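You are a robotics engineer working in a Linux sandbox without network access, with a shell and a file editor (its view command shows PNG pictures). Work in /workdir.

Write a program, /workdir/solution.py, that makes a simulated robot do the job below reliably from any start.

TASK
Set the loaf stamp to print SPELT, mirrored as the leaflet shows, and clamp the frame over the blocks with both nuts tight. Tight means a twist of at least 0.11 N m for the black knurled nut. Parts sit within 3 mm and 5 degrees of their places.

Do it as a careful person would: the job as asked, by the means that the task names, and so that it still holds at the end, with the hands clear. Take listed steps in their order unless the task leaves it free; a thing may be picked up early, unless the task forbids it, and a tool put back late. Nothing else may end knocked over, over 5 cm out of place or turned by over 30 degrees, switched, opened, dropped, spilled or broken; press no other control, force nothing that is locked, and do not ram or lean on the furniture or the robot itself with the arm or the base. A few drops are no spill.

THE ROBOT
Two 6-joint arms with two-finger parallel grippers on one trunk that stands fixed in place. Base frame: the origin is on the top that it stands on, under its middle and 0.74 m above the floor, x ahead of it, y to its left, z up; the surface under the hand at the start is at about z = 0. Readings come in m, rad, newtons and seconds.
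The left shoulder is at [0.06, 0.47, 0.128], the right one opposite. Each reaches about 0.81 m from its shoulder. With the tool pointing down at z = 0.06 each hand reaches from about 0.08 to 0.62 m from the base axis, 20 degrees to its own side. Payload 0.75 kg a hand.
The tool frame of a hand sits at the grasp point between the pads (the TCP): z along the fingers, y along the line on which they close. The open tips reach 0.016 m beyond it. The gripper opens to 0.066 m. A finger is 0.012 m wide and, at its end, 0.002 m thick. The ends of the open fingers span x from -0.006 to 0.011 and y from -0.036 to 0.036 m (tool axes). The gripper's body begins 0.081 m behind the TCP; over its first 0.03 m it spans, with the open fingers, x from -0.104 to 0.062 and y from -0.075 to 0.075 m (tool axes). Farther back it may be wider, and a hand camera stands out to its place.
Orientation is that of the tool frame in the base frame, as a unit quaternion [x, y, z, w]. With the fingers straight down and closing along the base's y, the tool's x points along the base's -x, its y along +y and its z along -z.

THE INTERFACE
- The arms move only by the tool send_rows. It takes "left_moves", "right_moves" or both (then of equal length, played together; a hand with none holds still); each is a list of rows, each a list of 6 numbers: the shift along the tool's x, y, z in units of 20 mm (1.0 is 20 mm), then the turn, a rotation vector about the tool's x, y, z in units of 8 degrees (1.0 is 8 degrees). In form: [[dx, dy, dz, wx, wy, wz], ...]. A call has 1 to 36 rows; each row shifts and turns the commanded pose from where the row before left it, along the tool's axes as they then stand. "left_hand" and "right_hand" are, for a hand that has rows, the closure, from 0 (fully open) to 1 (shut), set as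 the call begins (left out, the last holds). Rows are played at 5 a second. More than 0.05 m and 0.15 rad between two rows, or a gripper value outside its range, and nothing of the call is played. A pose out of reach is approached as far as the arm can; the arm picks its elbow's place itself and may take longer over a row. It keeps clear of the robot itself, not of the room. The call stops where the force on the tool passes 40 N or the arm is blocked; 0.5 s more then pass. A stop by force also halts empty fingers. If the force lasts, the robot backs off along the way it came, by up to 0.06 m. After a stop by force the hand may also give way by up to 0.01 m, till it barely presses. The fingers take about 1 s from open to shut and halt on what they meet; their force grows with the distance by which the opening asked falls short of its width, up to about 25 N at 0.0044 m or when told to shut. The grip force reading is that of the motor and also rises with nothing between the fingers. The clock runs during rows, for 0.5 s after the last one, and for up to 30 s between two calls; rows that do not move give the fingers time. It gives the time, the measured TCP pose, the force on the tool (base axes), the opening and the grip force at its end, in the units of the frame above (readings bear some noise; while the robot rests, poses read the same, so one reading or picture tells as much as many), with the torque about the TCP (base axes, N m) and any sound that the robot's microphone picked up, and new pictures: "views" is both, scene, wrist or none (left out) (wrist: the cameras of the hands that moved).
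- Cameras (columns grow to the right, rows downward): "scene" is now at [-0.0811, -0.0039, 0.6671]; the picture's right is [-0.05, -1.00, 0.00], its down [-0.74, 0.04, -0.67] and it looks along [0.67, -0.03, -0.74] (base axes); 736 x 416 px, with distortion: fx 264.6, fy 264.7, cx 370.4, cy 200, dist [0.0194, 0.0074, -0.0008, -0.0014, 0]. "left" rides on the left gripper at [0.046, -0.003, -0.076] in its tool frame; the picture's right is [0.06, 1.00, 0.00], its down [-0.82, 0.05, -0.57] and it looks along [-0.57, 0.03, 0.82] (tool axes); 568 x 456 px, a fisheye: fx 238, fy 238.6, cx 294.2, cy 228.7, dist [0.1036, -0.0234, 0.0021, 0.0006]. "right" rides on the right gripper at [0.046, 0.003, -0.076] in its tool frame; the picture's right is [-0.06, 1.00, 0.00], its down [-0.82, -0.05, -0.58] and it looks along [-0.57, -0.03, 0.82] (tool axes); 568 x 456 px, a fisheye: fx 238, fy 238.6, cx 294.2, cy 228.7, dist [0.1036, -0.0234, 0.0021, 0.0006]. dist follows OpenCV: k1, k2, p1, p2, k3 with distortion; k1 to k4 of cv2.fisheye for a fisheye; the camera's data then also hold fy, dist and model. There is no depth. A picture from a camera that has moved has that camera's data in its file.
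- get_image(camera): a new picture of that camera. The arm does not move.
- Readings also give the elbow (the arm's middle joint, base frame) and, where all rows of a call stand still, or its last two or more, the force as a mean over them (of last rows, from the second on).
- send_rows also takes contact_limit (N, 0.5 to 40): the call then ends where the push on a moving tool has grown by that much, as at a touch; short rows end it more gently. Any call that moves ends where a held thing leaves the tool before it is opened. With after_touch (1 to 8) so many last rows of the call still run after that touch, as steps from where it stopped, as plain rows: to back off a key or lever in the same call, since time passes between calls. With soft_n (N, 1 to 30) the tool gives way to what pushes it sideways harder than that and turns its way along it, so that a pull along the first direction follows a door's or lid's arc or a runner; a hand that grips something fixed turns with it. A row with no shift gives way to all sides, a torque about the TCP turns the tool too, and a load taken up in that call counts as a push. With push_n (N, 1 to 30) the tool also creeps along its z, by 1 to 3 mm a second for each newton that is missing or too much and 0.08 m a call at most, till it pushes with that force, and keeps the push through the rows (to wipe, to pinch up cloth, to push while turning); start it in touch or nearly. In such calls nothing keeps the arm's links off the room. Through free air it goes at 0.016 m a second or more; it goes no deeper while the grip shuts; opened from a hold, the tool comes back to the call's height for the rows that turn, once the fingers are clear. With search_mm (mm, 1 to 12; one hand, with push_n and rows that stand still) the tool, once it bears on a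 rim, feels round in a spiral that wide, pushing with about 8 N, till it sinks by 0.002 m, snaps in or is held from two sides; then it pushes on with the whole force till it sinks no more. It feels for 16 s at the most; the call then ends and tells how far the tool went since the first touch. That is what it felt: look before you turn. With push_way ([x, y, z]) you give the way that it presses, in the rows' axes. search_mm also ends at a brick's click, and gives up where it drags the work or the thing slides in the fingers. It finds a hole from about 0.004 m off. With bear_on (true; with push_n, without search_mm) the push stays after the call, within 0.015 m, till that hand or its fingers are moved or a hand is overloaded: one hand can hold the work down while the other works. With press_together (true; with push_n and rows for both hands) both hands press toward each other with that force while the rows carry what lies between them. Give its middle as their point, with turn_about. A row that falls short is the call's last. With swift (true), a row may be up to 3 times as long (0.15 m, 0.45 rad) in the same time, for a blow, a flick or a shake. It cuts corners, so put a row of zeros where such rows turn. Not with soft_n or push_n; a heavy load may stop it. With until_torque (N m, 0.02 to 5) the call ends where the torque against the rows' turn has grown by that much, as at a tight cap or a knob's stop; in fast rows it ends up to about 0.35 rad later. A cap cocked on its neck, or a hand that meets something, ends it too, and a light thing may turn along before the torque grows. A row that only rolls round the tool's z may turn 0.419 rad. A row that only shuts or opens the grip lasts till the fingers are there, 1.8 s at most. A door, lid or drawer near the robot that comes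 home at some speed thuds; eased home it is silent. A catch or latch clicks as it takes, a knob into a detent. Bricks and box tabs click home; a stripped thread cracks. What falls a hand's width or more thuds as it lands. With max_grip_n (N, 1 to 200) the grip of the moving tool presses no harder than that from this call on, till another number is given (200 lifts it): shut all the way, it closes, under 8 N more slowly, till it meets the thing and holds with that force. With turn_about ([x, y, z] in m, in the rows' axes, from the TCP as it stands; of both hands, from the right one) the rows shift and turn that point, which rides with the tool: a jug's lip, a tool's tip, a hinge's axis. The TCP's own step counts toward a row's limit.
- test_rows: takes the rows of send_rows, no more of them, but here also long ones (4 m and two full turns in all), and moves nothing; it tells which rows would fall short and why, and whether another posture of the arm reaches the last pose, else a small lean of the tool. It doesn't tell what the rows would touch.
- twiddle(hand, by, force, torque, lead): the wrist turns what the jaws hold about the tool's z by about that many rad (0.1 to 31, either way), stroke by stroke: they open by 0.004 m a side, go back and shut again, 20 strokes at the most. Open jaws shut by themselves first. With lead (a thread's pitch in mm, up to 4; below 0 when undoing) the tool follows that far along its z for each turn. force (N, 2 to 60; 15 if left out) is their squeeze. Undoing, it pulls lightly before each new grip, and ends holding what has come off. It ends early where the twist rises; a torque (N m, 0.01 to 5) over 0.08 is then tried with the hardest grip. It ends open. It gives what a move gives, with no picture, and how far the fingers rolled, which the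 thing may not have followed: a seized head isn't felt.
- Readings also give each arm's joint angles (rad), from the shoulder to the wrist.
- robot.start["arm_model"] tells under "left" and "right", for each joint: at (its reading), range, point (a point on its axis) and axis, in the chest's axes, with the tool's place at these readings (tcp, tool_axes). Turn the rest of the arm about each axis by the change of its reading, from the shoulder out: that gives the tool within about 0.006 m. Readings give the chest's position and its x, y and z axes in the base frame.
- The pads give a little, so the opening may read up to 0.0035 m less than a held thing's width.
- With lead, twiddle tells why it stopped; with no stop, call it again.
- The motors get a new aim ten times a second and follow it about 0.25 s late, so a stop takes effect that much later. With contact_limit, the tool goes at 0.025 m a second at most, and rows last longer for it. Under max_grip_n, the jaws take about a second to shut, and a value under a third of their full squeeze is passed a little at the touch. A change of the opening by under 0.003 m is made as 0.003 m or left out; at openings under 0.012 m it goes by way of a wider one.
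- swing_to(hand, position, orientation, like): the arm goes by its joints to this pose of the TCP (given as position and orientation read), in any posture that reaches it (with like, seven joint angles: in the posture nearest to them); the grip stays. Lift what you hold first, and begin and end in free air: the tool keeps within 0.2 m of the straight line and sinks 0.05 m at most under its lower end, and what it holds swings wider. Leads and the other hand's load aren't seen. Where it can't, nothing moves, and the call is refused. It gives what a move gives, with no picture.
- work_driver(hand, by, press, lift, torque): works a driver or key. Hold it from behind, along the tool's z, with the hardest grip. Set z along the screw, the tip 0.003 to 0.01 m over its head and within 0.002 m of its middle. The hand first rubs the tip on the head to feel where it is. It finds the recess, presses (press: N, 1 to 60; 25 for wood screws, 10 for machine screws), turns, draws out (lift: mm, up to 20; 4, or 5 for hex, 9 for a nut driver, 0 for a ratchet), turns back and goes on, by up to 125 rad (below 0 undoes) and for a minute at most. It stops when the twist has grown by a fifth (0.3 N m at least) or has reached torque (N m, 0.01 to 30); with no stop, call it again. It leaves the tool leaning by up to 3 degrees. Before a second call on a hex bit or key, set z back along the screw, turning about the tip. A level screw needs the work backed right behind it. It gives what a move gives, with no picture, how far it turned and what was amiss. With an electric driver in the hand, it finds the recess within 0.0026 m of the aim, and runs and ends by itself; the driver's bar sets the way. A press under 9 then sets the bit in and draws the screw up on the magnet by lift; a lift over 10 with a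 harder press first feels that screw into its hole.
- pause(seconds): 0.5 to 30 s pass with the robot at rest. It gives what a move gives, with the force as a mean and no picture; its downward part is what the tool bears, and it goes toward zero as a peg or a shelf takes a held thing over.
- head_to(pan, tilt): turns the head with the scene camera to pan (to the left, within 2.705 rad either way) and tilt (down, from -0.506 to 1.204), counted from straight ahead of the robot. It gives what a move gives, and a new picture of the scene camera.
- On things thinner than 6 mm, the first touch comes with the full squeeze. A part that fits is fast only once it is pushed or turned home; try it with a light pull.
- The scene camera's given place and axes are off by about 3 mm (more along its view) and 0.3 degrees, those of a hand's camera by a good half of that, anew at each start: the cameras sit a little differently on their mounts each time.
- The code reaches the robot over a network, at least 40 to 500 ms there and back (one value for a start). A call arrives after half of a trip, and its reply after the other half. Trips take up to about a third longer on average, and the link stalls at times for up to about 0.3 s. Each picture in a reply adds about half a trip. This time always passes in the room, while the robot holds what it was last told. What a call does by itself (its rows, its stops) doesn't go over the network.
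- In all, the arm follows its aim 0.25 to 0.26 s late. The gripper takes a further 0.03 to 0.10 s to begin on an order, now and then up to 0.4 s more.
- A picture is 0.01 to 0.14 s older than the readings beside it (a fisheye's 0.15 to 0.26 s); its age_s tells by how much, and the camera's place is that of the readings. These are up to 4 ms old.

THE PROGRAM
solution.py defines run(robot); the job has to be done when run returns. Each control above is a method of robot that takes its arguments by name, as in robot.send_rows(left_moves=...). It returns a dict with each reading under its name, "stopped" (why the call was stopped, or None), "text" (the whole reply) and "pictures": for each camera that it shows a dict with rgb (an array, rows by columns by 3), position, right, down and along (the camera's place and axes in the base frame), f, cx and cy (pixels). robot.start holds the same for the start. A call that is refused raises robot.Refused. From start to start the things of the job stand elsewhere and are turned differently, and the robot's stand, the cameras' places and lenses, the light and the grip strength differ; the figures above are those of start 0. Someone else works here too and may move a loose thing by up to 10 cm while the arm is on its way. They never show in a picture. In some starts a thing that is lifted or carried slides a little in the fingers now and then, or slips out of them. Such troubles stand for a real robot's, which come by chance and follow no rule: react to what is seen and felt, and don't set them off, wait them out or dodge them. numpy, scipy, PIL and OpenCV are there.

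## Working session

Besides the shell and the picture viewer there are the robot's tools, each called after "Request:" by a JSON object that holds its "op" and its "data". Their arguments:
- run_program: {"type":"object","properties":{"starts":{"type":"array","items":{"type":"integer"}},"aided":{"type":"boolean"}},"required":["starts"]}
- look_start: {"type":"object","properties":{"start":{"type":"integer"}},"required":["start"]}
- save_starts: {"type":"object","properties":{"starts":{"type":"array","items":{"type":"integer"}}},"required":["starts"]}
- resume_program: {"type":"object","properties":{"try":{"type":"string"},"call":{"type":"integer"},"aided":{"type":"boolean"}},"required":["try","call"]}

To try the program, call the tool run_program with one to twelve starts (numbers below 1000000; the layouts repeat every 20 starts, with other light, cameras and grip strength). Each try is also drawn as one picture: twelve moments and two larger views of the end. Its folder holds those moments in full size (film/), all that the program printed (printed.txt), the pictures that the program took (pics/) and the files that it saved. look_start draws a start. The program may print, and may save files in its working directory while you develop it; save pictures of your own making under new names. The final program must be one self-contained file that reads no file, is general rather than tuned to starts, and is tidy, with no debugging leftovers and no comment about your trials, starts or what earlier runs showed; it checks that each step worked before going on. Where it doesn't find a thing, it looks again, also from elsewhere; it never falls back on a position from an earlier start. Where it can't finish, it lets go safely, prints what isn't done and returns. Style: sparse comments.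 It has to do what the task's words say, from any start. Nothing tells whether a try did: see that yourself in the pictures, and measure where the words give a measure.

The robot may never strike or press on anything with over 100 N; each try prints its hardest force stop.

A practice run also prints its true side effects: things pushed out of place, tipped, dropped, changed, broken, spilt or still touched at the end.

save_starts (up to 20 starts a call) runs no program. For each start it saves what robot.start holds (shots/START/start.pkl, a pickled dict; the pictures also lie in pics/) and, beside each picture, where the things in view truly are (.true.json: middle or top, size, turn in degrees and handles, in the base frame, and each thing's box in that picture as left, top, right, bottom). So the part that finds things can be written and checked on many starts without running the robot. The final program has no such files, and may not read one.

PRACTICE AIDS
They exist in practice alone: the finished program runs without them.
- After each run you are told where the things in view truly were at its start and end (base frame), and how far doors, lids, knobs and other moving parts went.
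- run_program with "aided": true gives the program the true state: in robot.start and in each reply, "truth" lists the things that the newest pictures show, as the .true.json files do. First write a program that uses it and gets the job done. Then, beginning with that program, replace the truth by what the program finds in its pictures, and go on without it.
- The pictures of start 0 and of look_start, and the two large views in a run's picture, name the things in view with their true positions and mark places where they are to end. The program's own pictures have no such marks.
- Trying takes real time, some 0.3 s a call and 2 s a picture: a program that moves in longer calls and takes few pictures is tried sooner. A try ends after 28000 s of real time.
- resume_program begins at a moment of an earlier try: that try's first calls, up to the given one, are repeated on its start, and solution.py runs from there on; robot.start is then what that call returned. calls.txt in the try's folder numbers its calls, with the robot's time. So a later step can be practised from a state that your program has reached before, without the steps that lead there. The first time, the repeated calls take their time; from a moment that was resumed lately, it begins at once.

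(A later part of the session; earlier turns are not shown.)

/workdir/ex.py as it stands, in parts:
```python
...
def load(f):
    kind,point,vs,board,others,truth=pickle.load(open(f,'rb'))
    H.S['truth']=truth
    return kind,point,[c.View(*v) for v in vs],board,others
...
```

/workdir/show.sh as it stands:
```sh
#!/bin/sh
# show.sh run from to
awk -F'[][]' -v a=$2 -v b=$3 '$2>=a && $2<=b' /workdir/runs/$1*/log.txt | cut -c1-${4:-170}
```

```bash
cd /workdir && cat src/e_arm.py && cat nuttest.py && cat harness.py | head -120
```

```text
# ---------------------------------------------------------------- the arms

JOINTS = [0, 1, 3, 4, 5, 6]
FULL_OPENING = 66 * MM
WRIST_BACK = 0.2
PLANNED_REACH = 0.591
GREATEST_REACH = 0.602
SHOULDER_STEP = 0.045  # rad a row; any faster, the shoulder trails the elbow and the tool dips
TIP = np.array([2, 0, 17]) * MM
DOWN = spin(EY, np.pi)
ROW_UNITS = np.repeat([20 * MM, 8 * DEG], 3)


class Arm:
    """Moves one hand by its joints, allowing for their friction and for the errors of their readings."""

    def __init__(self, robot, hand):
        self.robot, self.hand, self.side = robot, hand, 1 if hand == 'left' else -1
        model = robot.start['arm_model'][hand]
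        self.axes = unit(np.array(model['axis'])[JOINTS])
        self.points = np.array(model['point'])[JOINTS] + robot.start['chest position']
        self.zero, self.limits = np.array(model['at'])[JOINTS], np.array(model['range'])[JOINTS]
        self.end = pose(np.add(model['tcp'], robot.start['chest position']),
                        Rotation.from_matrix(np.transpose(model['tool_axes'])).as_matrix())
        self.mount = inv(self.read_pose(robot.start)) @ camera_pose(robot.start['pictures'][hand])
        self.errors = np.zeros(15)  # joint readings, place of the shoulder, seat of the camera
        self.bias, self.drag = np.zeros(6), np.zeros(6)
        self.sightings, self.command = [], None
        self.held = self.grip = self.taken_at = None
        self.note(robot.start)

    def chain(self, q):
        """The tool's pose by the model, and how it moves with each joint."""
        m, axes, points = np.eye(4), [], []
        for axis, point, angle in zip(self.axes, self.points, q - self.zero):
            axes.append(m[:3, :3] @ axis)
            points.append(apply(m, point))
            r = cv2.Rodrigues(axis * angle)[0]
            m = m @ pose(point - r @ point, r)
        m = m @ self.end
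        return m, np.c_[np.cross(axes, m[:3, 3] - points), axes].T

    def tool(self, q=None, errors=None):
        errors = self.errors if errors is None else errors
        return shift(*errors[6:9]) @ self.chain((self.q if q is None else q) + errors[:6])[0]

    def camera(self, q, errors):
        return self.tool(q, errors) @ pose(errors[9:12], errors[12:]) @ self.mount

    def joints_for(self, goal, near=None, reach=GREATEST_REACH):
        """The joint readings at which the tool truly has this pose, or None."""
        goal = shift(*-self.errors[6:9]) @ goal
        if not 0.83 - reach < norm(apply(goal, -EZ * WRIST_BACK) - self.points[1]) < reach:
            return None
        q = (self.zero if near is None else near) + self.errors[:6]
        for _ in range(25):
            m, slopes = self.chain(q)
            roll = yaw_of(inv(m) @ goal)
            q[5] += roll * np.sign(slopes[3:, 5] @ m[:3, 2])
            error = np.r_[goal[:3, 3] - m[:3, 3], rotvec(goal @ inv(m @ spin(EZ, roll)))]
            if norm(error) < 2e-6:
                q -= self.errors[:6]
                if near is None:
                    q[5] = (q[5] + np.pi) % (2 * np.pi) - np.pi
                room = np.minimum(q - self.limits[:, 0], self.limits[:, 1] - q).min()
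                return q if room > (0.1 if reach < GREATEST_REACH else 0.01) and q[4] > 0.2 else None
            step = np.linalg.solve(slopes, error)
            q += step * min(1, 0.4 / np.abs(step).max())
        return None

    def reaches(self, goal):
        return self.joints_for(goal, reach=PLANNED_REACH) is not None

    def read_pose(self, reply):
        return pose(reply[self.hand + '_position'], Rotation.from_quat(reply[self.hand + '_orientation']).as_matrix())

    def note(self, reply):
        """Takes in a reply; the pose reading is finer than the joint readings and sharpens them."""
        self.reply, self.width = reply, reply[self.hand + '_width']
        q = np.array(reply[self.hand + '_joint angles'])[JOINTS]
        (m, slopes), read = self.chain(q), self.read_pose(reply)
        weights = np.repeat([6, 1], 3)
        error = np.r_[read[:3, 3] - m[:3, 3], rotvec(read @ inv(m))] * weights
        self.q = q + np.linalg.lstsq(np.vstack([slopes * weights[:, None], np.eye(6)]),
                                     np.r_[error, np.zeros(6)], rcond=None)[0]

    def lead(self, q, way):
        """By how much the command must lead the joints to move them this way (0 leaves them at rest)."""
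        lever = norm((apply(self.chain(q)[0], -EZ * WRIST_BACK) - self.points[1])[:2])
        sag = np.array([0, 4.5 - 65 * lever, -4, 0, 0, 0]) * 1e-3
        friction = np.array([2, 6.5 + 29 * lever, 6.8, 3, 3, 3]) * 1e-3
        return sag + self.bias + way * (friction + self.drag)

    def take_command(self):
        """Makes the commanded pose a known one, as is needed at first and after a stop."""
        m = self.chain(self.q + self.lead(self.q, 0))[0]
        self.note(self.robot.swing_to(hand=self.hand, position=m[:3, 3].tolist(),
                                      orientation=Rotation.from_matrix(m[:3, :3]).as_quat().tolist(),
                                      like=list(self.reply[self.hand + '_joint angles'])))
        self.command = m

    def send(self, commands, picture=False, opening=None, **options):
        if self.command is None:
            self.take_command()
        rows = []
        for goal in commands:
            step = twist(inv(self.command) @ goal)
            for left in range(int(max(norm(step[:3]) / 0.047, norm(step[3:]) / 0.145)) + 1, 0, -1):
                step = twist(inv(self.command) @ goal) / left
                rows.append((step / ROW_UNITS).tolist())
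                self.command = self.command @ pose(step[:3], step[3:])
        while rows:
            batch, rows = rows[:36], rows[36:]
            if picture and not rows:
                options['views'] = 'wrist'
            if not self.play(batch, opening, **options):
                why = self.reply['stopped'] or 'out of reach'
                trouble = Blocked if 'force' in why or 'blocked' in why else Trouble
                raise trouble('the %s arm stopped: %s' % (self.hand, why))

    def play(self, rows, opening=None, **options):
        """Sends rows as they are and tells whether all were played."""
        if opening is not None:
            options[self.hand + '_hand'] = float(np.clip(1 - opening / FULL_OPENING, 0, 1))
        command, self.command = self.command, None
        self.note(self.robot.send_rows(**{self.hand + '_moves': rows}, **options))
        if self.reply['stopped'] or 'out of reach' in self.reply['text']:
            return False
        self.command = command
        return True

    def roll(self, angle, step, wait=0, rest=0, **options):
        """Turns the wrist alone, with so many still rows before and after."""
        count = int(np.ceil(abs(angle) / step))
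        if self.command is not None:
            self.command = self.command @ spin(EZ, angle)
        still, turning = [[0] * 6], [[0] * 5 + [angle / count / ROW_UNITS[5]]]
        return self.play(still * wait + turning * count + still * rest, **options)

    def torque(self):
        return self.reply[self.hand + '_ft_torque'][2]

    def line(self, start, goal, speed):
        """Joint readings along a straight way of the tool."""
        end = self.joints_for(goal, start if norm(rotvec(inv(self.tool(start)) @ goal)) < 0.1 else None)
        if end is None:
            raise Trouble('a place is out of the %s arm\'s reach' % self.hand)
        a, b = self.tool(start)[:3, 3], goal[:3, 3]
        turn = max(norm(rotvec(inv(self.tool(start)) @ goal)), abs(end - start)[5] - abs(end - start)[0])
        count, path = int(max(norm(b - a) / speed, turn / 0.13)) + 1, []
        for t in np.arange(1, count) / count:
            q = start + (end - start) * t
            on_line = self.joints_for(pose(a + (b - a) * t, self.tool(q)[:3, :3]), q)
            path.append(q if on_line is None else on_line)
        return [q for a, b in zip([start] + path, path + [end])
                for q in np.linspace(a, b, int(abs(b - a)[1] / SHOULDER_STEP) + 2)[1:]]

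    def move(self, *goals, speed=0.03, free=True, picture=False, **options):
        """Takes the tool through the goals; moves through free air also teach the joints' friction."""
        commands, q, way = [], self.q, np.zeros(6)
        for goal in goals:
            start, path = q, self.line(q, goal, speed)
            moving = np.abs(np.array(path) - start).max(0) > 4e-4
            for point in path + path[-1:]:
                way = np.where(np.abs(point - q) > 1e-5, np.sign(point - q), way) * moving
                commands.append(self.chain(point + self.lead(point, way))[0])
                q = point
        self.send(commands + commands[-1:] * 2 + [self.chain(q + self.lead(q, 0))[0]], picture, **options)
        short = np.clip(q - self.q, -0.02, 0.02) * np.abs(way)
        dbg('move', self, q, way, free)  #dbg
        if free:
            self.bias += 0.2 * short
            self.drag = np.clip(self.drag + 0.08 * short * way, -0.003, 0.01)
        return self.view() if picture else None

    def miss(self, goal, point=TIP):
        return apply(self.tool(), point) - apply(goal, point)

    def settle(self, goal, within=0.7 * MM, height=2 * MM, speed=0.015):
        """Moves to the goal and goes on correcting, with a growing allowance, till the fingertips are there."""
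        for slack in 1 + 0.04 * np.arange(10) ** 2:
            miss, turn = self.miss(goal) / slack, norm(rotvec(inv(goal) @ self.tool())) / slack
            if norm(miss[:2]) < within and abs(miss[2]) < height and turn < 8 * within:
                return
            self.move(goal, speed=speed)
        self.command = None
        raise Trouble('the %s hand does not get to its place' % self.hand)

    def fingers(self, opening, rows=4):
        if self.command is None:
            self.take_command()
        self.send([self.command] * rows, opening=opening)

    def view(self):
        picture = (self.reply['pictures'] or self.robot.get_image(camera=self.hand)['pictures'])[self.hand]
        return View(picture, self.camera(self.q, self.errors), self.tool(), self.width)

    def learn(self, view, seen, true):
        """Refits the arm's errors to one more picture in which a thing of known pose was seen."""
        self.sightings.append((self.q, inv(view.camera) @ seen, true))
        expected = np.r_[[0.012] * 3, [0.06] * 3, [0.012] * 3, [0.0025] * 3, [0.004] * 3]

        def misfit(errors):
            return np.concatenate([errors / expected] + [
                twist(inv(true) @ self.camera(q, errors) @ seen) / spread(0.3, 0.5, 0.2, 0.12)
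                for q, seen, true in self.sightings])

        self.errors = least_squares(misfit, self.errors, x_scale=expected, loss='soft_l1', f_scale=2).x
        dbg('learn', self, misfit(self.errors)[15:])  #dbg
        if np.abs(misfit(self.errors)).max() > 12:
            self.sightings, self.errors = [], np.zeros(15)
            raise Trouble('the pictures of the %s hand disagree' % self.hand)


def hand_points(opening):
    """Points over the fingers and the gripper's body, each with the room that it should keep."""
    rows = []
    for h in np.r_[0:40:4, 40:70:8] * MM:
        for x in np.linspace(-4 * MM - 0.5 * h, 8 * MM + 0.3 * h, 5):
            for y in (opening / 2, opening / 2 + 2 * MM + 0.37 * h):
                rows += [(x, side * y, TIP[2] - h, 0.5 * MM + 0.08 * h) for side in (-1, 1)]
    for z in (-0.081, -0.14):
        body = grid(np.linspace(-0.104, 0.062, 10), np.linspace(-0.075, 0.075, 9), z)
        rows += [(*p, 8 * MM) for p in body.reshape(-1, 3)]
    rows += [(x, y, -0.068, 5 * MM) for x in (0.03, 0.046, 0.062) for y in (-0.015, 0, 0.015)]
    return np.array(rows)
import sys
sys.path.insert(0,'/workdir')
import numpy as np, harness, core as c
def run(robot):
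    rng=np.random.default_rng(int(abs(robot.start['left_position'][0]*1e4+robot.start['right_position'][1]*1e6)))
    base=c.NUDGES.copy(); old=c.Job.lower
    def lower(job,arm,goal):
        c.NUDGES=base
        if arm.held.kind=='nut':
            a=rng.uniform(0,6.3); b=rng.uniform(1.2,2.2)*np.array([np.cos(a),np.sin(a)]); harness.P('BIAS',b)
            c.NUDGES=base.copy(); c.NUDGES[0]=b*1e-3
        return old(job,arm,goal)
    c.Job.lower=lower
    harness.drive(robot)
import sys, pickle, time, traceback, os, copy
import numpy as np, cv2
import core as c
np.set_printoptions(precision=1,suppress=True,linewidth=200)
S=dict(n=0,truth={},moves=[],quiet=set())
def inject(robot,name,kw):
    job=S.get('job')
    if not job or name!='send_rows' or not S.get('faults'): return
    for arm in job.arms:
        rows=kw.get(arm.hand+'_moves')
        if not rows or not arm.held or arm.hand+'_hand' in kw or np.abs(np.array(rows)[:,:3]).sum()<1: continue
        for f in S['faults']:
            if f['what']=='drop' and f['name'] in (arm.held.glyph,arm.held.kind) and not f.get('done'):
                f['calls']-=1
                if f['calls']>0: continue
                f['done']=True; k=int(f['at']*max(len(rows)-5,0))+1; h=arm.hand
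                robot.send_rows(**{h+'_moves':rows[:k]})
                robot.send_rows(**{h+'_moves':(rows[k:k+2]+[[0]*6]*2)[:3],h+'_hand':max(0,1-(arm.width+.008)/.066)})
                r=robot.send_rows(**{h+'_moves':[[0]*6]*5,h+'_hand':1.0},views='wrist'); r['stopped']='injected drop'
                P('INJECT drop',f['name'],'row',k,'of',len(rows),r[h+'_position'],[(t['centre'],t['yaw'],t['tilt']) for t in r.get('truth',[]) if {'block':'letter-'+str(arm.held.glyph).lower() if arm.held.glyph!='ear' else 'ear'}.get(arm.held.kind,arm.held.kind) in t['name']])
                return r
class Rec:
    def __init__(s,robot):
        s._r=robot; s.start=robot.start; s.Refused=robot.Refused; s.log=[]; s._truth(robot.start)
    def _truth(s,r):
        if r.get('truth'):
            for nm in {t['name'] for t in r['truth']}: S['truth'][nm]=[t for t in r['truth'] if t['name']==nm]
    def __getattr__(s,name):
        def call(**kw):
            S['n']+=1
            if S['n']>S.get('limit',1100): raise RuntimeError('call limit')
            try: r=inject(s._r,name,kw) or getattr(s._r,name)(**kw)
            except s.Refused as e:
                s.log.append((name,kw,('refused',str(e)))); raise
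            s.log.append((name,kw,r)); s._truth(r); S['t']=r.get('t'); return r
        return call
class Replay:
    class Refused(Exception): pass
    def __init__(s,f): s.start,s.log=pickle.load(open(f,'rb')); s.i=0
    def __getattr__(s,name):
        def call(**kw):
            if s.i>=len(s.log): raise SystemExit('end of log')
            n,k,r=s.log[s.i]; s.i+=1
            if n!=name: raise SystemExit('diverged at %d: %s vs %s'%(s.i,n,name))
            if isinstance(r,tuple): raise s.Refused(r[1])
            return r
        return call
OUT=[]
def P(*a):
    line='[%d] '%S['n']+' '.join(str(x) for x in a); OUT.append(line)
def vs_truth(t,job=None):
    key={'block':'block','nut':'nut','frame':'frame','stock':'stock'}[t.kind]
    T=[x for nm,l in S['truth'].items() if key in nm for x in l]
    if not T: return ''
    m=c.apply(t.pose,c.EZ*{'block':.0187,'nut':.0065,'frame':.004,'stock':.026-c.STOCK_HEIGHT}[t.kind])
    x=min(T,key=lambda x:np.linalg.norm(x['centre']-m))
    return '%s d%s yaw %.1f tilt %.1f/%s'%(x['name'][:10],(m-x['centre'])*1e3,(c.yaw_of(t.pose)/c.DEG-x['yaw']+90)%180-90,c.tilt_of(t.pose)/c.DEG,x['tilt'])
def tw(m): t=c.twist(m); return '%s%s'%(t[:3]*1e3,t[3:]/c.DEG)
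def overlay(view,things,name):
    k=2; im=cv2.resize((255*(view.picture['rgb']/255.)**.7).astype(np.uint8),None,fx=k,fy=k,interpolation=cv2.INTER_CUBIC)[...,::-1].copy()
    for t,oth in things:
        f=view.find_edges(t,2,oth)
        if not len(f): continue
        uv=view.project(c.apply(t.pose,f[:,:3])); e=((f[:,3:5]-uv)*f[:,5:7]).sum(1)
        for p,ee,w in zip((uv+.5)*k-.5,e,f[:,8]): cv2.circle(im,(int(p[0]*16),int(p[1]*16)),20,(0,255,0) if abs(ee)<.9 and w>.3 else (0,0,255),-1,cv2.LINE_AA,4)
    os.makedirs('ov',exist_ok=True); cv2.imwrite('ov/%03d_%s.jpg'%(S['n'],name),cv2.rotate(im,cv2.ROTATE_180))
def oth(job,t): return job.occluders(t)
def dbg(what,*a):
    if what=='move':
        arm,q,way,free=a; S['moves'].append((S['n'],arm.hand,q,arm.q,way,free,arm.bias.copy(),arm.drag.copy(),(arm.tool()[:3,3]-arm.tool(q)[:3,3])*1e3,arm.held.kind if arm.held else None))
    elif what=='learn':
        arm,m=a; P('learn',arm.hand,arm.errors*1e3,'max misfit %.1f'%abs(m).max())
    elif what=='stock':
        job,view,st,share,n=a; P('  stock %.2f %d'%(share,n),tw(c.inv(job.stock.pose)@st.pose),vs_truth(st))
        if S.get('ov') or share<.6: overlay(view,[(st,oth(job,st))],'stock')
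    elif what=='stray':
        views,t,score,share,ink=a
        if share>.6: P('    hyp votes %.2f share %.2f ink %.2f'%(score,share,ink),vs_truth(t))
    elif what=='examined':
        job,kind,point,views,t=a; P('  EXAMINED',kind,(point*1e3).round(),len(views),(t.glyph,vs_truth(t)) if t else None)
        os.makedirs('ex',exist_ok=True); pickle.dump((kind,point,[(v.picture,v.camera,v.tool,job.arm_at(point).width) for v in views],job.board,job.things(job.board),copy.deepcopy(S['truth'])),open('ex/%03d.pkl'%S['n'],'wb'))
    elif what=='side':
        job,view,start,t,st=a; P('  SIDE',c.shows_end(view,t),tw(c.inv(start.pose)@t.pose),vs_truth(t),vs_truth(st)); overlay(view,[(t,[]),(st,oth(job,st)+[t])],'side')
    elif what=='nutdown':
        job,view,t,share,nut=a; P('  NUTDOWN %.2f'%share,tw(c.inv(nut.pose)@t.pose),vs_truth(t))
    elif what=='see':
        job,view,t,share,good=a; P('  see',t.kind,t.glyph,'%.2f'%share,'like %.2f'%c.likeness(view,t) if t.glyph else '',good,vs_truth(t))
        if S.get('ov') or not good: overlay(view,[(t,oth(job,t))],'see')
    elif what=='grip':
        job,arm,t,tool=a
        for f in S.get('faults',[]):
            if f.get('done')=='armed': f['done']=True; job.stock.pose=job.stock.pose@f['by']; P('INJECT stock',tw(f['by']))
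        P('  grip w %.1f'%(arm.width*1e3),'miss',arm.miss(tool)*1e3)
    elif what=='plan':
        job,t,arm,g,place,final=a; S['job']=job
        for f in S.get('faults',[]):
            if f['what']=='stock' and f['name'] in (t.glyph,t.kind) and final and not f.get('done'): f['done']='armed'
        P('PLAN',t.kind,t.glyph,'at',(t.pose[:3,3]*1e3).round(),arm.hand,'turn',g.turn,'lean',g.lean,'cost %.1f'%g.cost,'to',(place[:3,3]*1e3).round(),'final' if final else 'RELAY')
    elif what=='held':
        job,view,h,t,share=a; P('  held %.2f'%share,'like %.2f'%c.likeness(view,t) if t.glyph else '',tw(c.inv(h.pose)@t.pose),vs_truth(t))
        if S.get('ov') or share<.6: overlay(view,[(t,oth(job,t))],'held')
    elif what in('hover','dab'):
        job,arm,tool=a; P('  '+what,tw(c.inv(tool@arm.held.pose)@arm.tool()@arm.held.pose),'F',arm.reply[arm.hand+'_contact_force'])
    elif what=='seated':
        job,k,seen,place=a; P('  SEATED',k,tw(c.inv(place)@seen.pose) if seen else None)
    elif what=='stroke':
        job,arm,tool=a; r=arm.reply; P('  stroke',tw(c.inv(tool)@arm.tool()),'w %.1f'%(arm.width*1e3),'T',arm.torque(),(r['stopped'] or '')[:90])
    elif what=='survey':
        for t in a[0].loose: P('found',t.kind,t.glyph,'%.2f'%getattr(t,'score',0),vs_truth(t))
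    elif what=='checkpoint':
        job,name=a; r=job.robot; job.robot=None
        for x in job.arms: x.robot=None
        os.makedirs('ck',exist_ok=True); pickle.dump(job,open('ck/%s.pkl'%name,'wb')); job.robot=r
        for x in job.arms: x.robot=r
        P('checkpoint',name); S.setdefault('marks',[]).append((name,S['n']))
    else: P(what,*a)
c.dbg=dbg
c.print=lambda *a:(P('PRINT',*a),print(*a))
def restore(f,robot):
    job=pickle.load(open(f,'rb')); job.robot=robot
```

```bash
cd /workdir && cat nuthov.py; python3 nuthov.py 40 | tail -150 | cut -c1-200; grep -n "STUD_TOP\|FRAME_TOP\|NUT_TOP" src/b_parts.py | head
```

```text
import glob,re,sys,numpy as np
rows=[]
for d in sorted(glob.glob('runs/*/log.txt')):
    if d[5:8]<sys.argv[1]: continue
    L=open(d).read().split('\n'); nut=False
    for i,l in enumerate(L):
        if 'PLAN' in l: nut=' nut ' in l
        if nut and 'hover' in l and 'hover' in L[i-1]:
            v=[float(x) for x in re.findall(r'-?\d+\.?\d*',l)]
            nxt=[x for x in L[i+1:i+6] if 'SEATED' in x or 'hover' in x or 'held' in x]
            s=nxt[0] if nxt else ''
            rows.append((v[3],v[1],v[2],v[-1],d[5:-8],int(v[0]),re.sub(r'\s+',' ',s)[6:70]))
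rows.sort()
print(len(rows))
z=np.array([r[0] for r in rows]); print(np.histogram(z,np.arange(-2,15,1)))
for r in rows:
    if r[0]>6.3 or r[0]<2.5: print(r)
0
(array([0, 0, 0, 0, 0, 0, 0, 0, 0, 0, 0, 0, 0, 0, 0, 0]), array([-2, -1,  0,  1,  2,  3,  4,  5,  6,  7,  8,  9, 10, 11, 12, 13, 14]))
12:STUD_TOP = 20 * MM
15:FRAME_TOP = 8 * MM
16:NUT_TOP = 13 * MM
46:MIDDLES = {'block': EZ * 18 * MM, 'frame': EZ * FRAME_TOP / 2, 'nut': EZ * NUT_TOP / 2}
113:    rows = [edge(a, b, -n, 3 * MM, METAL) for a, b, n in sides(0.133, 0.027, FRAME_TOP, 7 * MM)]
114:    rows += [edge(a, b, n, 3 * MM, METAL) for a, b, n in sides(97.6 * MM, 15.8 * MM, FRAME_TOP, 2 * MM)]
116:        rows += [edge_points(*ring(3.7 * MM, FRAME_TOP, 12, x), METAL, 1.0) for x in (-STUD_X, STUD_X)]
122:    for z, side in ((NUT_TOP, 1), (0, -1)):
176:        return np.vstack([ring(NUT_RADIUS + out, z, 20)[0] for z in (-out, NUT_TOP + out)])
```

```bash
cd /workdir && python3 nuthov.py 034 | cut -c1-200; ls runs | tail -30
```

```text
189
(array([ 0,  1,  0,  0,  0,  7, 38, 97, 15,  3,  6, 17,  4,  1,  0,  0]), array([-2, -1,  0,  1,  2,  3,  4,  5,  6,  7,  8,  9, 10, 11, 12, 13, 14]))
(-0.9, 0.0, 0.1, -3.8, '050_start139', 534, "SEATED ('nut', -1) [ 0.1 0.1 -0.4][-0. 0. 0.]")
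(6.4, 0.1, -1.4, 6.7, '052_start139', 289, "SEATED ('nut', -1) None")
(6.5, -0.2, 0.3, -7.2, '041_start71', 224, "SEATED ('nut', 1) None")
(6.5, 0.4, -1.4, 0.1, '034_start13', 381, "SEATED ('nut', -1) None")
(6.6, 0.0, 0.2, 2.1, '038_start52', 314, "SEATED ('nut', -1) None")
(6.8, 0.5, 0.3, 8.0, '050_start140', 207, "SEATED ('nut', 1) [-0.1 -0.1 6. ][ 0. -0. 0.]")
(7.2, 0.3, -0.4, 3.2, '037_start51', 309, "SEATED ('nut', -1) None")
(7.5, -0.3, 0.2, 4.2, '048_start112', 284, "SEATED ('nut', -1) None")
(7.8, 0.7, -1.2, 3.4, '047_start105', 293, "SEATED ('nut', -1) None")
(8.4, 0.6, 1.0, 1.6, '052_start144', 289, '')
(8.5, 0.4, -1.5, 9.6, '050_start139', 280, "SEATED ('nut', -1) None")
(8.6, 0.3, -0.7, 8.8, '038_start58', 287, "SEATED ('nut', -1) [-0.3 -0.1 5.2][-0. -0. -0.]")
(8.8, 0.2, -0.9, 2.3, '048_start121', 294, "SEATED ('nut', -1) None")
(8.9, 0.4, -1.2, 9.8, '050_start140', 312, "SEATED ('nut', -1) None")
(8.9, 3.0, -0.1, 4.6, '052_start152', 321, '')
(9.0, 0.5, 1.3, 5.0, '037_start49', 167, "SEATED ('nut', 1) [-0.4 -0.1 5.4][ 0. -0. 0.]")
(9.2, -0.1, -0.2, 8.6, '037_start55', 298, 'held 0.56 [ 0.3 -0.3 -4. ][-0. -0.4 0. ] black knur d[-0.8 2.5 -')
(9.3, 2.2, -4.6, 9.9, '052_start146', 276, '')
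(9.4, 0.8, -0.8, 8.6, '048_start112', 187, 'held 0.67 [ 0.1 0.1 -0.3][ 0. -0.1 -0. ] black knur d[ 1.8 3.5 -')
(9.5, 0.9, -1.3, 12.8, '047_start105', 288, 'held 0.67 [-0.1 -0.3 -0.2][ 0.1 -0.2 0. ] black knur d[-5.1 2.6 ')
(9.6, 0.5, -0.1, 6.8, '041_start59', 304, 'held 0.61 [-0. 0.1 0.1][-0. -0.2 0. ] black knur d[-0.9 2.4 -0.9')
(9.6, 0.8, 0.2, 1.9, '052_start139', 158, '')
(9.7, 0.4, -0.8, 9.3, '041_start68', 157, 'held 0.74 [ 0. -0.1 -0.2][-0. 0.2 0. ] black knur d[ 2.8 4.5 -0.')
(9.7, 0.4, -0.5, 8.2, '041_start59', 310, 'held 0.52 [ 0.1 -0.1 -0.2][ 0. -0.3 0. ] black knur d[-1.4 2.3 -')
(9.7, 0.5, -2.2, 10.7, '052_start139', 306, '')
(9.7, 0.6, -0.8, 4.4, '038_start56', 158, 'held 0.73 [0. 0.5 0.4][ 0.1 -0. -0. ] black knur d[ 0.1 -3.1 -1.')
(9.7, 0.7, 0.7, 2.3, '041_start60', 249, 'held 0.83 [ 0.1 0.1 -0.2][-0.1 0.1 -0. ] black knur d[ 2.9 0.2 -')
(9.7, 1.3, -0.9, 6.9, '050_start136', 291, 'held 0.68 [-0.2 0.1 -0. ][ 0. -0.2 0. ] black knur d[10.5 1. -0.')
(9.8, 0.0, 0.7, 10.8, '047_start100', 187, 'held 0.79 [ 0. 0.1 -0.3][-0.1 -0. 0. ] black knur d[-1.7 -3.5 -2')
(9.8, 1.0, -4.9, 9.7, '052_start139', 270, '')
(9.9, 0.5, 0.8, 3.0, '050_start140', 200, 'held 0.82 [-0. -0.3 0.5][-0.1 -0. -0. ] black knur d[5.4 4.4 0.1')
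(9.9, 4.2, -2.2, 13.1, '052_start145', 312, '')
(10.0, 1.6, 0.5, 12.4, '038_start50', 338, 'held 0.65 [ 0.2 -0.2 0.4][0.3 0.1 0. ] black knur d[ 3.3 -1.2 -0')
(10.2, 0.7, 0.6, 1.5, '052_start149', 165, '')
(10.2, 1.3, 1.3, 12.5, '052_start149', 278, '')
(10.8, 4.1, -0.9, 7.8, '052_start152', 204, '')
(11.2, 0.4, -0.6, 7.6, '050_start141', 274, 'held 0.80 [ 0. -0.3 -1.1][-0. 0.1 0. ] black knur d[ 2.6 3.6 -0.')
049_start125
049_start126
049_start127
049_start128
049_start129
049_start130
049_start131
049_start132
049_start133
049_start134
049_start135
050_start126
050_start134
050_start136
050_start137
050_start138
050_start139
050_start140
050_start141
050_start142
050_start143
051_start139
052_start139
052_start144
052_start145
052_start146
052_start147
052_start148
052_start149
052_start152
```

```bash
cd /workdir && cat > nutfate.py <<'E'
import glob,re,sys,numpy as np
rows=[]
for d in sorted(glob.glob('runs/*/log.txt')):
    if d[5:8]<sys.argv[1]: continue
    L=open(d).read().split('\n'); nut=False
    for i,l in enumerate(L):
        if 'PLAN' in l: nut=' nut ' in l
        if nut and ('hover' in l or ' dab ' in l) and not ('hover' in L[i+1] or ' dab ' in L[i+1] or 'held' in L[i+1]):
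            v=[float(x) for x in re.findall(r'-?\d+\.?\d*',l)]
            fate=[]
            for x in L[i+1:i+25]:
                if 'SEATED' in x: fate.append('None' if 'None' in x else re.sub(r'\s+',' ',x).split('[')[2][:-1])
                if 'PRINT' in x: fate.append(x[-35:]); break
                if 'stroke' in x: fate.append('stroke'); break
            rows.append((v[3],v[1],v[2],d[5:-8],int(v[0]),fate))
rows.sort(key=lambda r:r[0])
print(len(rows), 'first None', sum(r[-1][:1]==['None'] for r in rows))
for r in rows:
    if r[0]>6.0 or r[-1][-1:]!=['stroke']: print(r)
E
python3 nutfate.py 034 | cut -c1-200
```

```text
173 first None 129
(6.1, 0.1, 0.2, '037_start47', 289, ['None', '0.5 0.1 6. ', 'stroke'])
(6.1, -0.1, 0.3, '038_start56', 286, ['None', ' 0.3 -0.2 5.9', 'stroke'])
(6.1, 0.3, 0.1, '050_start142', 150, ['0.1 0.1 5.7', 'stroke'])
(6.1, 0.3, -0.1, '052_start146', 164, ['None', ' 0.3 -0.1 5.2', 'stroke'])
(6.2, 0.3, -0.0, '035_start34', 383, ['None', '0.2 0. 5.6', 'stroke'])
(6.2, 0.6, -1.4, '048_start114', 299, ['None', '0.3 0.1 6.2', 'stroke'])
(6.2, -0.3, -0.0, '048_start120', 194, ['None', '0.2 0. 5.4', 'stroke'])
(6.3, -0.4, -0.2, '041_start59', 191, ['None', ' 0.3 -0.2 5.4', 'stroke'])
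(6.3, 0.3, 0.3, '050_start138', 162, ['None', '0.4 0.1 5.6', 'stroke'])
(6.4, 0.1, -1.4, '052_start139', 289, ['None', 'None', 'None', '4] PRINT the nut does not sit right'])
(6.5, 0.4, -1.4, '034_start13', 381, ['None', ' 0.2 -0.1 5.7', 'stroke'])
(6.5, -0.2, 0.3, '041_start71', 224, ['None', ' 0.2 -0. 5.8', 'stroke'])
(6.6, 0.0, 0.2, '038_start52', 314, ['None', '0.3 0.2 5.7', 'stroke'])
(6.8, 0.5, 0.3, '050_start140', 207, ['-0.1 -0.1 6. ', 'stroke'])
(7.2, 0.3, -0.4, '037_start51', 309, ['None', ' 0.3 -0. 5.3', 'stroke'])
(7.5, -0.3, 0.2, '048_start112', 284, ['None', '0.3 0. 5.6', 'stroke'])
(7.8, 0.7, -1.2, '047_start105', 293, ['None', ' 0.2 -0.1 5.8', 'stroke'])
(8.5, 0.4, -1.5, '050_start139', 280, ['None', 'None', 'None', '5] PRINT the nut does not sit right'])
(8.6, 0.3, -0.7, '038_start58', 287, ['-0.3 -0.1 5.2', 'stroke'])
(8.8, 0.2, -0.9, '048_start121', 294, ['None', '0.3 0.1 5.3', 'stroke'])
(8.9, 0.4, -1.2, '050_start140', 312, ['None', '0.4 0.1 5.7', 'stroke'])
(9.0, 0.5, 1.3, '037_start49', 167, ['-0.4 -0.1 5.4', 'stroke'])
```

```bash
cd /workdir && for x in "038_start58 287" "048_start121 294" "050_start140 312" "037_start49 167" "047_start105 293" "048_start112 284" "037_start51 309" "050_start139 280"; do set -- $x; echo "== $1"; ./show.sh $1 $(($2-8)) $(($2+16)) 150 | grep -v "learn"; done 2>&1 | head -150
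```

```text
== 038_start58
[286]   hover [ 0.5  0.1 13.3][ 0.1 -0.1 -0.1] F [-2.2, 3.2, -3.3]
[287]   hover [ 0.3 -0.7  8.6][-0.3 -0.2 -0. ] F [4.8, -8.0, 8.8]
[290]   stock 0.88 164 [ 0.6  0.3 -2. ][ 0.4 -0.5 -0. ] walnut sta d[ 0.4  1.6 -2. ] yaw -0.1 tilt 0.6/0
[290]   stock 1.00 154 [-0.  0. -2.][ 0.4 -0.5  0. ] walnut sta d[ 0.4  1.6 -2. ] yaw -0.1 tilt 0.6/0
[290]   see nut None 0.52  True black knur d[ 1.1  1.3 -4.3] yaw 15.9 tilt 0.6/0
[290]   SEATED ('nut', -1) [-0.3 -0.1  5.2][-0. -0. -0.]
[296]   stroke [-0.5 -0.5 -0.6][ 0.1 -0.3 34.7] w 25.2 T 0.03 
[298]   stroke [ 0.4  0.  -1.9][ 0.1  0.1 35.2] w 25.6 T 0.04 
[300]   stroke [-0.5 -0.2 -2. ][ 0.1 -0.2 34.9] w 25.2 T 0.05 
[302]   stroke [-0.6 -0.5 -1.7][ 0.1 -0.1 35.1] w 25.2 T 0.02 
== 048_start121
[289]   grip w 25.8 miss [1.1 0.1 0.3]
[290]   held 0.58  [ 0.1 -0.1  0.4][-0. -0. -0.] black knur d[-0.  -1.6 -0.7] yaw -89.9 tilt 0.3/0
[290]   stock 0.88 322 [-1.7  0.  -0.1][-0.2 -0.  -0.3] walnut sta d[ 0.2 -2.  -0.1] yaw -0.3 tilt 0.2/0
[293]   hover [ 0.1  0.4 14.5][-0.  -0.1 -0. ] F [-2.8, 2.6, -3.0]
[294]   hover [ 0.2 -0.9  8.8][-0.4 -0.4  0.2] F [-4.1, 1.5, 2.3]
[297]   stock 0.94 512 [ 0.3 -0.3  0.1][-0.5 -0.2  0.1] walnut sta d[-0.1 -2.3  0.1] yaw -0.3 tilt 0.5/0
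[297]   stock 0.94 512 [ 0.  -0.   0.1][-0.5 -0.2 -0. ] walnut sta d[-0.1 -2.3  0.1] yaw -0.3 tilt 0.5/0
[297]   see nut None 0.43  False black knur d[-0.7 -2.3 -2.1] yaw -52.3 tilt 0.5/0
[297]   SEATED ('nut', -1) None
[298]   stock 0.95 509 [ 0.6  0.4 -0.2][-0.2  0.1  0.2] walnut sta d[ 0.4 -2.8 -0.2] yaw -0.0 tilt 0.2/0
[298]   see nut None 0.80  True black knur d[-0.2 -2.7 -1.1] yaw -52.0 tilt 0.2/0
[298]   SEATED ('nut', -1) [0.3 0.1 5.3][-0.  0. -0.]
[303]   stroke [-0.3  0.1  0. ][ 0.1  0.  34.8] w 25.5 T 0.02 
[305]   stroke [-0.4  0.1  0. ][ 0.  -0.  34.7] w 25.8 T 0.06 
[307]   stroke [-0.3  0.1  0. ][ 0.1 -0.1 34.9] w 25.8 T 0.03 
[309]   stroke [-0.1  0.2 -0.1][ 0.   0.  35.2] w 25.5 T 0.05 
== 050_start140
[306]   grip w 25.4 miss [0.2 0.9 0.4]
[307]   held 0.64  [ 0.1 -0.2 -1.1][-0.  -0.1 -0. ] black knur d[4.  5.2 0.1] yaw -47.4 tilt 0.4/0
[307]   stock 0.82 249 [-0.9  1.5 -0.1][-0.2  0.2 -0.2] walnut sta d[ 5.   4.9 -0.1] yaw 0.1 tilt 0.2/0
[311]   hover [ 0.5 -0.3 15.1][-0.1 -0.2 -0.1] F [-0.3, 0.4, -0.9]
[312]   hover [ 0.4 -1.2  8.9][-0.5 -0.3  0.2] F [-1.5, 1.6, 9.8]
[315]   stock 0.94 485 [ 0.5 -0.1  0.2][-0.2  0.  -0.1] walnut sta d[4.9 5.4 0.2] yaw -0.1 tilt 0.2/0
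[315]   stock 0.94 485 [0.  0.  0.2][-0.2  0.   0. ] walnut sta d[4.9 5.4 0.2] yaw -0.1 tilt 0.2/0
[315]   see nut None 0.36  False black knur d[ 4.   5.3 -1.6] yaw -13.1 tilt 0.2/0
[315]   SEATED ('nut', -1) None
[316]   stock 0.88 471 [-0.3 -0.2 -0.5][0.2 0.2 0.2] walnut sta d[ 4.8  5.8 -0.5] yaw 0.1 tilt 0.3/0
[316]   see nut None 0.75  True black knur d[ 3.8  5.8 -0.9] yaw -12.9 tilt 0.3/0
[316]   SEATED ('nut', -1) [0.4 0.1 5.7][-0.  0. -0.]
[321]   stroke [-0.2  0.2 -0.4][-0.   0.1 34.5] w 25.4 T 0.03 
[323]   stroke [-0.   0.6 -0.7][-0.1  0.1 34.9] w 25.7 T 0.05 
[325]   stroke [-0.3  0.3 -0.7][-0.   0.  34.8] w 25.4 T 0.05 
[327]   stroke [ 0.2  0.5 -0.8][ 0.   0.2 35.3] w 25.1 T 0.07 
== 037_start49
[160]   see nut None 0.94  True black knur d[ 2.7 -7.  -0.5] yaw 56.0 tilt 0.0/0
[163]   grip w 25.7 miss [0.6 0.2 0.5]
[164]   held 0.84  [-0.6  0.9 -1.9][-0.2 -0.4  0. ] black knur d[ 3.  -5.9 -1.4] yaw 55.5 tilt 0.7/0
[164]   stock 0.92 338 [ 0.2 -1.3 -0.5][-0.4  0.2  0. ] walnut sta d[ 2.8 -6.4 -0.5] yaw 0.3 tilt 0.4/0
[166]   hover [ 0.4  0.2 15.7][ 0.1 -0.  -0.1] F [-0.5, -1.3, -1.0]
[167]   hover [0.5 1.3 9. ][ 0.5 -0.3  0.1] F [-0.7, -0.4, 5.0]
[170]   stock 0.95 569 [-0.3  0.1  0.7][-0.6  0.2 -0. ] walnut sta d[ 2.9 -6.1  0.7] yaw 0.3 tilt 0.7/0
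[170]   stock 0.95 568 [0.  0.  0.7][-0.6  0.2 -0. ] walnut sta d[ 2.9 -6.1  0.7] yaw 0.3 tilt 0.7/0
[170]   see nut None 0.52  True black knur d[ 2.4 -6.3 -0.9] yaw 89.3 tilt 0.7/0
[170]   SEATED ('nut', 1) [-0.4 -0.1  5.4][ 0. -0.  0.]
[176]   stroke [-0.7 -0.1 -0. ][ 0.  -0.3 34.4] w 25.7 T 0.0 
[178]   stroke [-0.3 -0.1  0.1][ 0.1 -0.1 35.2] w 25.3 T 0.04 
[180]   stroke [-0.2 -0.1 -0.7][ 0.2 -0.1 34.9] w 25.7 T 0.08 
[182]   stroke [-0.6  0.3 -1.1][ 0.  -0.1 35. ] w 26.0 T 0.07 
== 047_start105
[287]   hover [ 0.1 -0.2 14. ][ 0.   0.1 -0.1] F [3.2, -1.9, 0.7]
[288]   hover [ 0.9 -1.3  9.5][-0.3 -0.4 -0.1] F [0.3, -1.0, 12.8]
[290]   held 0.67  [-0.1 -0.3 -0.2][ 0.1 -0.2  0. ] black knur d[-5.1  2.6 -1.1] yaw 15.7 tilt 0.3/1
[290]   stock 0.90 396 [0.2 0.1 0.3][-0.4 -0.   0. ] walnut sta d[-4.4  4.4  0.3] yaw 0.8 tilt 0.4/0
[292]   hover [-0.   0.5 14.9][0.  0.2 0. ] F [1.2, -0.5, -0.9]
[293]   hover [ 0.7 -1.2  7.8][-0.3 -0.4  0. ] F [0.6, -1.2, 3.4]
[296]   stock 0.94 549 [0.  0.6 0.1][-0.4 -0.  -0.3] walnut sta d[-3.9  4.3  0.1] yaw 0.5 tilt 0.4/0
[296]   stock 0.94 548 [ 0.  -0.   0.1][-0.4 -0.   0. ] walnut sta d[-3.9  4.3  0.1] yaw 0.5 tilt 0.4/0
[296]   see nut None 0.41  False black knur d[-5.   4.2 -0.6] yaw 50.5 tilt 0.4/0
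[296]   SEATED ('nut', -1) None
[297]   stock 0.83 383 [ 1.1  0.5 -0.5][ 0.3 -0.1  0.1] walnut sta d[-3.3  3.2 -0.5] yaw 0.6 tilt 0.3/0
[297]   see nut None 0.82  True black knur d[-4.5  3.1 -1.4] yaw 50.6 tilt 0.3/0
[297]   SEATED ('nut', -1) [ 0.2 -0.1  5.8][ 0.  0. -0.]
[303]   stroke [-0.5 -0.3 -0.5][-0.1 -0.  34.7] w 25.7 T 0.03 
[305]   stroke [-0.4 -0.  -0.6][-0.1 -0.1 34.7] w 26.0 T 0.04 
[307]   stroke [-0.3  0.2 -0.7][-0.1  0.  35.2] w 25.4 T -0.02 
[309]   stroke [-0.7 -0.  -0.7][-0.1  0.  35.2] w 25.7 T -0.03 
== 048_start112
[276]   see nut None 0.86  True black knur d[ 4.3  4.5 -0.5] yaw -89.0 tilt 0.0/0
[281]   grip w 25.9 miss [ 1.1 -0.2  0.2]
[282]   held 0.89  [-0.   0.4 -1. ][-0.1  0.1  0. ] black knur d[ 2.5  4.3 -1.1] yaw -89.0 tilt 0.2/0
[282]   stock 0.90 125 [-0.4 -0.1 -2.5][-0.2 -0.2 -0. ] walnut sta d[ 1.9  4.3 -2.5] yaw 0.2 tilt 0.3/0
[283]   hover [ 0.3  0.2 16.1][-0.  -0.1 -0.1] F [3.3, 2.3, -0.6]
[284]   hover [-0.3  0.2  7.5][ 0.3 -0.2 -0. ] F [3.1, 4.3, 4.2]
[287]   stock 0.93 519 [-0.2 -0.3  1. ][-0.  -0.1 -0.1] walnut sta d[2.2 4.1 1. ] yaw 0.1 tilt 0.1/0
[287]   stock 0.93 519 [-0. -0.  1.][-0.  -0.1  0. ] walnut sta d[2.2 4.1 1. ] yaw 0.1 tilt 0.1/0
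[287]   see nut None 0.50  False black knur d[3.3 3.8 1.2] yaw -53.9 tilt 0.1/0
[287]   SEATED ('nut', -1) None
[288]   stock 0.96 437 [ 0.4  0.6 -0.4][-0.3 -0.1  0.1] walnut sta d[ 1.5  4.4 -0.4] yaw 0.1 tilt 0.3/0
[288]   see nut None 0.78  True black knur d[ 3.   4.5 -0.5] yaw -53.9 tilt 0.3/0
[288]   SEATED ('nut', -1) [0.3 0.  5.6][-0.  0. -0.]
[293]   stroke [-0.3 -0.1  0.3][ 0.  -0.  34.8] w 25.3 T 0.05 
[295]   stroke [-0.1  0.3  0.3][ 0.2  0.  34.6] w 25.3 T 0.02 
[297]   stroke [-0.2  0.2 -0.4][ 0.  -0.1 35.1] w 25.9 T 0.07 
[299]   stroke [ 0.4  0.5 -0.5][ 0.2  0.1 34.9] w 25.3 T 0.04 
== 037_start51
[301]   see nut None 1.00  True black knur d[ 2.2  1.2 -0.5] yaw 86.0 tilt 0.0/0
[305]   grip w 25.9 miss [0.6 0.2 1.5]
[306]   held 0.68  [ 0.4 -0.6  0.8][-0.1  0.3  0. ] black knur d[1.7 1.8 0. ] yaw 86.2 tilt 0.4/0
[306]   stock 0.89 324 [ 0.8 -0.1  0.4][-0.4 -0.2  0.1] walnut sta d[1.4 0.6 0.4] yaw 0.3 tilt 0.5/0
[308]   hover [-0.   0.5 14.3][ 0.  -0.1 -0.1] F [-0.2, -0.3, -0.3]
[309]   hover [ 0.3 -0.4  7.2][-0.3 -0.1  0.1] F [-1.1, 0.6, 3.2]
[312]   stock 0.93 510 [0.5 0.5 0.8][-0.5 -0.4 -0.2] walnut sta d[1.9 0.1 0.8] yaw 0.1 tilt 0.6/0
[312]   stock 0.94 511 [ 0.  -0.   0.8][-0.5 -0.4 -0. ] walnut sta d[1.9 0.1 0.8] yaw 0.1 tilt 0.6/0
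[312]   see nut None 0.40  False black knur d[ 1.7  0.1 -1.7] yaw -64.9 tilt 0.6/0
[312]   SEATED ('nut', -1) None
[313]   stock 0.95 486 [-1.7  1.7 -0. ][0.  0.1 0.7] walnut sta d[ 3.6  1.9 -0. ] yaw 0.7 tilt 0.1/0
[313]   see nut None 0.75  True black knur d[ 2.3  1.8 -1. ] yaw -64.3 tilt 0.1/0
[313]   SEATED ('nut', -1) [ 0.3 -0.   5.3][ 0.  0. -0.]
[318]   stroke [ 0.1 -0.7 -0.4][ 0.1 -0.1 34.1] w 25.9 T 0.06 
[320]   stroke [ 0.1 -0.7 -0.5][ 0.1 -0.1 35.5] w 25.5 T 0.04 
[322]   stroke [ 0.3 -0.5 -0.5][ 0.1  0.  35. ] w 25.2 T 0.03 
[324]   stroke [ 0.3 -0.5 -0.5][ 0.1 -0.1 34.6] w 25.9 T 0.05 
== 050_start139
[275]   grip w 25.9 miss [-0.7 -1.   0.2]
[276]   held 0.63  [-0.3  0.9 -0.4][-0.   0.2  0. ] black knur d[-1.4  4.7 -1.1] yaw 66.4 tilt 0.1/0
[276]   stock 0.91 404 [0.  0.3 0.1][-0.2 -0.1 -0. ] walnut sta d[-0.6  4.6  0.1] yaw 0.3 tilt 0.2/0
[279]   hover [-0.1 -0.2 14.9][-0.   0.  -0.3] F [-0.2, -0.2, -0.3]
[280]   hover [ 0.4 -1.5  8.5][-0.4 -0.3  0.1] F [1.9, -2.2, 9.6]
[283]   stock 0.96 512 [0.7 0.2 0.2][-0.5 -0.3 -0.2] walnut sta d[-0.5  4.9  0.2] yaw 0.1 tilt 0.6/0
[283]   stock 0.96 512 [0.  0.  0.2][-0.5 -0.3 -0. ] walnut sta d[-0.5  4.9  0.2] yaw 0.1 tilt 0.6/0
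[283]   see nut None 0.02  False black knur d[-86.4 -41.1  46.9] yaw -65.9 tilt 0.6/180
[283]   SEATED ('nut', -1) None
[284]   stock 0.92 478 [ 0.2  1.  -0.3][0.  0.1 0.3] walnut sta d[ 0.5  4.7 -0.3] yaw 0.4 tilt 0.1/0
[284]   see nut None 0.00  False black knur d[-86.2 -41.3  39.5] yaw -65.6 tilt 0.1/180
[284]   SEATED ('nut', -1) None
[285]   stock 0.96 694 [-0.1  0.5 -0.6][-0.1  0.2  0.1] walnut sta d[ 0.   5.1 -0.6] yaw 0.1 tilt 0.2/0
[285]   see nut None 0.00  False black knur d[-86.2 -41.   39.3] yaw -65.9 tilt 0.2/180
[285]   SEATED ('nut', -1) None
[285] PRINT the nut does not sit right
[286] PLAN nut None at [450. 236.  12.] left turn 270 lean 0 cost 0.0 to [365. 190.  52.] final
[287]   see nut None 1.00  True black knur d[-1.4  5.9 -0.5] yaw -66.0 tilt 0.0/180
[291]   grip w 25.9 miss [ 0.8  0.1 -0.8]
[292]   held 0.70  [ 0.  -0.2 -0.9][0.1 0.1 0. ] black knur d[-0.4  4.6 -1.1] yaw -66.0 tilt 0.4/180
[292]   stock 0.88 246 [-0.7  0.8 -0.1][-0.2 -0.1 -0. ] walnut sta d[ 0.4  5.7 -0.1] yaw 0.1 tilt 0.2/0
[293]   hover [ 0.1  0.5 14.7][ 0.   0.2 -0. ] F [-0.6, -0.1, -1.4]
[294]   hover [-0.5 -0.2  3.4][-0.   0.2 -0.1] F [1.9, -1.0, -1.3]
```

```bash
cd /workdir && cat rr.py; cat > rollz.py <<'E'
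import pickle,sys,glob,numpy as np
for run,n in [("038_start58",287),("048_start121",294),("050_start140",312),("037_start49",167),("047_start105",293),("048_start112",284),("037_start51",309),("050_start139",280),("052_start139",289)]:
    f=glob.glob('runs/%s/*.pkl'%run)
    if not f: print(run,'none'); continue
    start,log=pickle.load(open([x for x in f if 'log' in x or 'rec' in x or 'calls' in x][0] if len(f)>1 else f[0],'rb'))
    print(run)
    for i in range(n-2,n+2):
        name,kw,r=log[i]; h='left' if 'left_moves' in kw else 'right'
        print('  ',i+1,name,len(kw.get(h+'_moves',[])),np.round(np.array(r[h+'_position'])*1e3,1),r[h+'_contact_force'],r[h+'_width'])
E
ls runs/050_start139; python3 rollz.py
```

```text
import pickle,sys,glob
import numpy as np
st,log=pickle.load(open(glob.glob('runs/%s*/rec.pkl'%sys.argv[1])[0],'rb'))
a,b=int(sys.argv[2]),int(sys.argv[3]); full=len(sys.argv)>4
for i in range(a-1,min(b,len(log))):
    n,kw,r=log[i]
    kk={k:(('%d rows'%len(v),np.round(np.sum(v,0),2).tolist()) if k.endswith('moves') else v) for k,v in kw.items() if k not in('like','orientation','position')}
    if isinstance(r,tuple): print(i+1,n,kk,r); continue
    h='left' if 'left' in str(kw) else 'right'
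    print(i+1,n,kk,'|',r[h+'_position'],'F',r[h+'_contact_force'],'T',r[h+'_ft_torque'],'w',r[h+'_width'],'g',r[h+'_finger_force'],'q6',r[h+'_joint angles'][-1],(r['stopped'] or '')[:60])
    if full: print('   ',r['text'][:int(sys.argv[4])].replace('\n',' / '))
calls.txt
ck
ex
film
film.png
log.txt
moves.pkl
ov
pics
printed.txt
rec.pkl
solution.py
038_start58
   286 send_rows 5 [351.2  29.7  84.8] [-2.2, 3.2, -3.3] 0.0252
   287 send_rows 7 [351.   29.   80.1] [4.8, -8.0, 8.8] 0.0252
   288 send_rows 6 [350.   29.2  80.3] [-4.4, 7.0, 3.4] 0.0252
   289 send_rows 6 [351.   28.6  78.8] [3.4, -4.9, 0.6] 0.032
048_start121
   293 send_rows 5 [364.1 183.1  85.8] [-2.8, 2.6, -3.0] 0.0258
   294 send_rows 7 [364.2 182.   80. ] [-4.1, 1.5, 2.3] 0.0258
   295 send_rows 6 [362.8 181.8  80.1] [-5.8, 2.9, 2.6] 0.0258
   296 send_rows 6 [365.1 182.6  79.6] [0.5, 0.2, 1.3] 0.032
050_start140
   311 send_rows 5 [363.4 174.3  86.9] [-0.3, 0.4, -0.9] 0.0254
   312 send_rows 8 [363.3 173.7  80.8] [-1.5, 1.6, 9.8] 0.0251
   313 send_rows 6 [362.7 173.7  80.2] [0.2, 0.9, 3.1] 0.0251
   314 send_rows 6 [363.6 173.   80.6] [2.9, -2.6, 2.5] 0.0323
037_start49
   166 send_rows 7 [362.7 -36.3  89.4] [-0.5, -1.3, -1.0] 0.0257
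   167 send_rows 8 [362.7 -35.2  82.8] [-0.7, -0.4, 5.0] 0.0257
   168 send_rows 6 [363.1 -35.2  82.8] [2.5, 2.4, 4.7] 0.0257
   169 send_rows 6 [363.2 -35.5  81.2] [-2.5, -2.7, -0.6] 0.0319
047_start105
   292 send_rows 5 [365.5 282.8  85.9] [1.2, -0.5, -0.9] 0.0254
   293 send_rows 7 [365.8 281.   79. ] [0.6, -1.2, 3.4] 0.0254
   294 send_rows 6 [365.4 281.1  77.7] [-3.2, 1.2, 1.2] 0.0254
   295 send_rows 6 [365.9 282.1  77.6] [0.8, -0.6, 0.4] 0.0324
048_start112
   283 send_rows 7 [382.1 -14.4  87.1] [3.3, 2.3, -0.6] 0.0259
   284 send_rows 8 [381.5 -14.6  78.5] [3.1, 4.3, 4.2] 0.0259
   285 send_rows 6 [382.4 -14.8  78.6] [8.1, 11.5, 7.5] 0.0259
   286 send_rows 6 [382.  -15.   78.3] [2.3, 2.5, 1.1] 0.0317
037_start51
   308 send_rows 5 [366.1 188.6  85.3] [-0.2, -0.3, -0.3] 0.0259
   309 send_rows 7 [366.5 187.7  78.2] [-1.1, 0.6, 3.2] 0.0255
   310 send_rows 6 [366.1 187.9  77.9] [0.2, -0.9, 4.2] 0.0255
   311 send_rows 6 [366.6 187.3  77.7] [-2.7, 3.0, 0.5] 0.0315
050_start139
   279 send_rows 5 [362.3 176.1  87.6] [-0.2, -0.2, -0.3] 0.0259
   280 send_rows 7 [362.8 175.   81.3] [1.9, -2.2, 9.6] 0.0257
   281 send_rows 6 [360.3 175.   80.9] [-2.9, 2.2, 11.9] 0.0257
   282 send_rows 6 [363.1 175.1  80.6] [-3.6, 3.4, -0.8] 0.0317
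052_start139
   288 send_rows 5 [363.  177.4  86.8] [0.0, 0.2, -1.1] 0.0254
   289 send_rows 7 [363.1 176.3  78.7] [3.9, -4.2, 6.7] 0.0254
   290 send_rows 6 [361.5 176.3  78.4] [-3.1, 0.5, 7.9] 0.0254
   291 send_rows 6 [363.6 177.3  77.7] [-1.7, 1.1, -0.1] 0.0324
```

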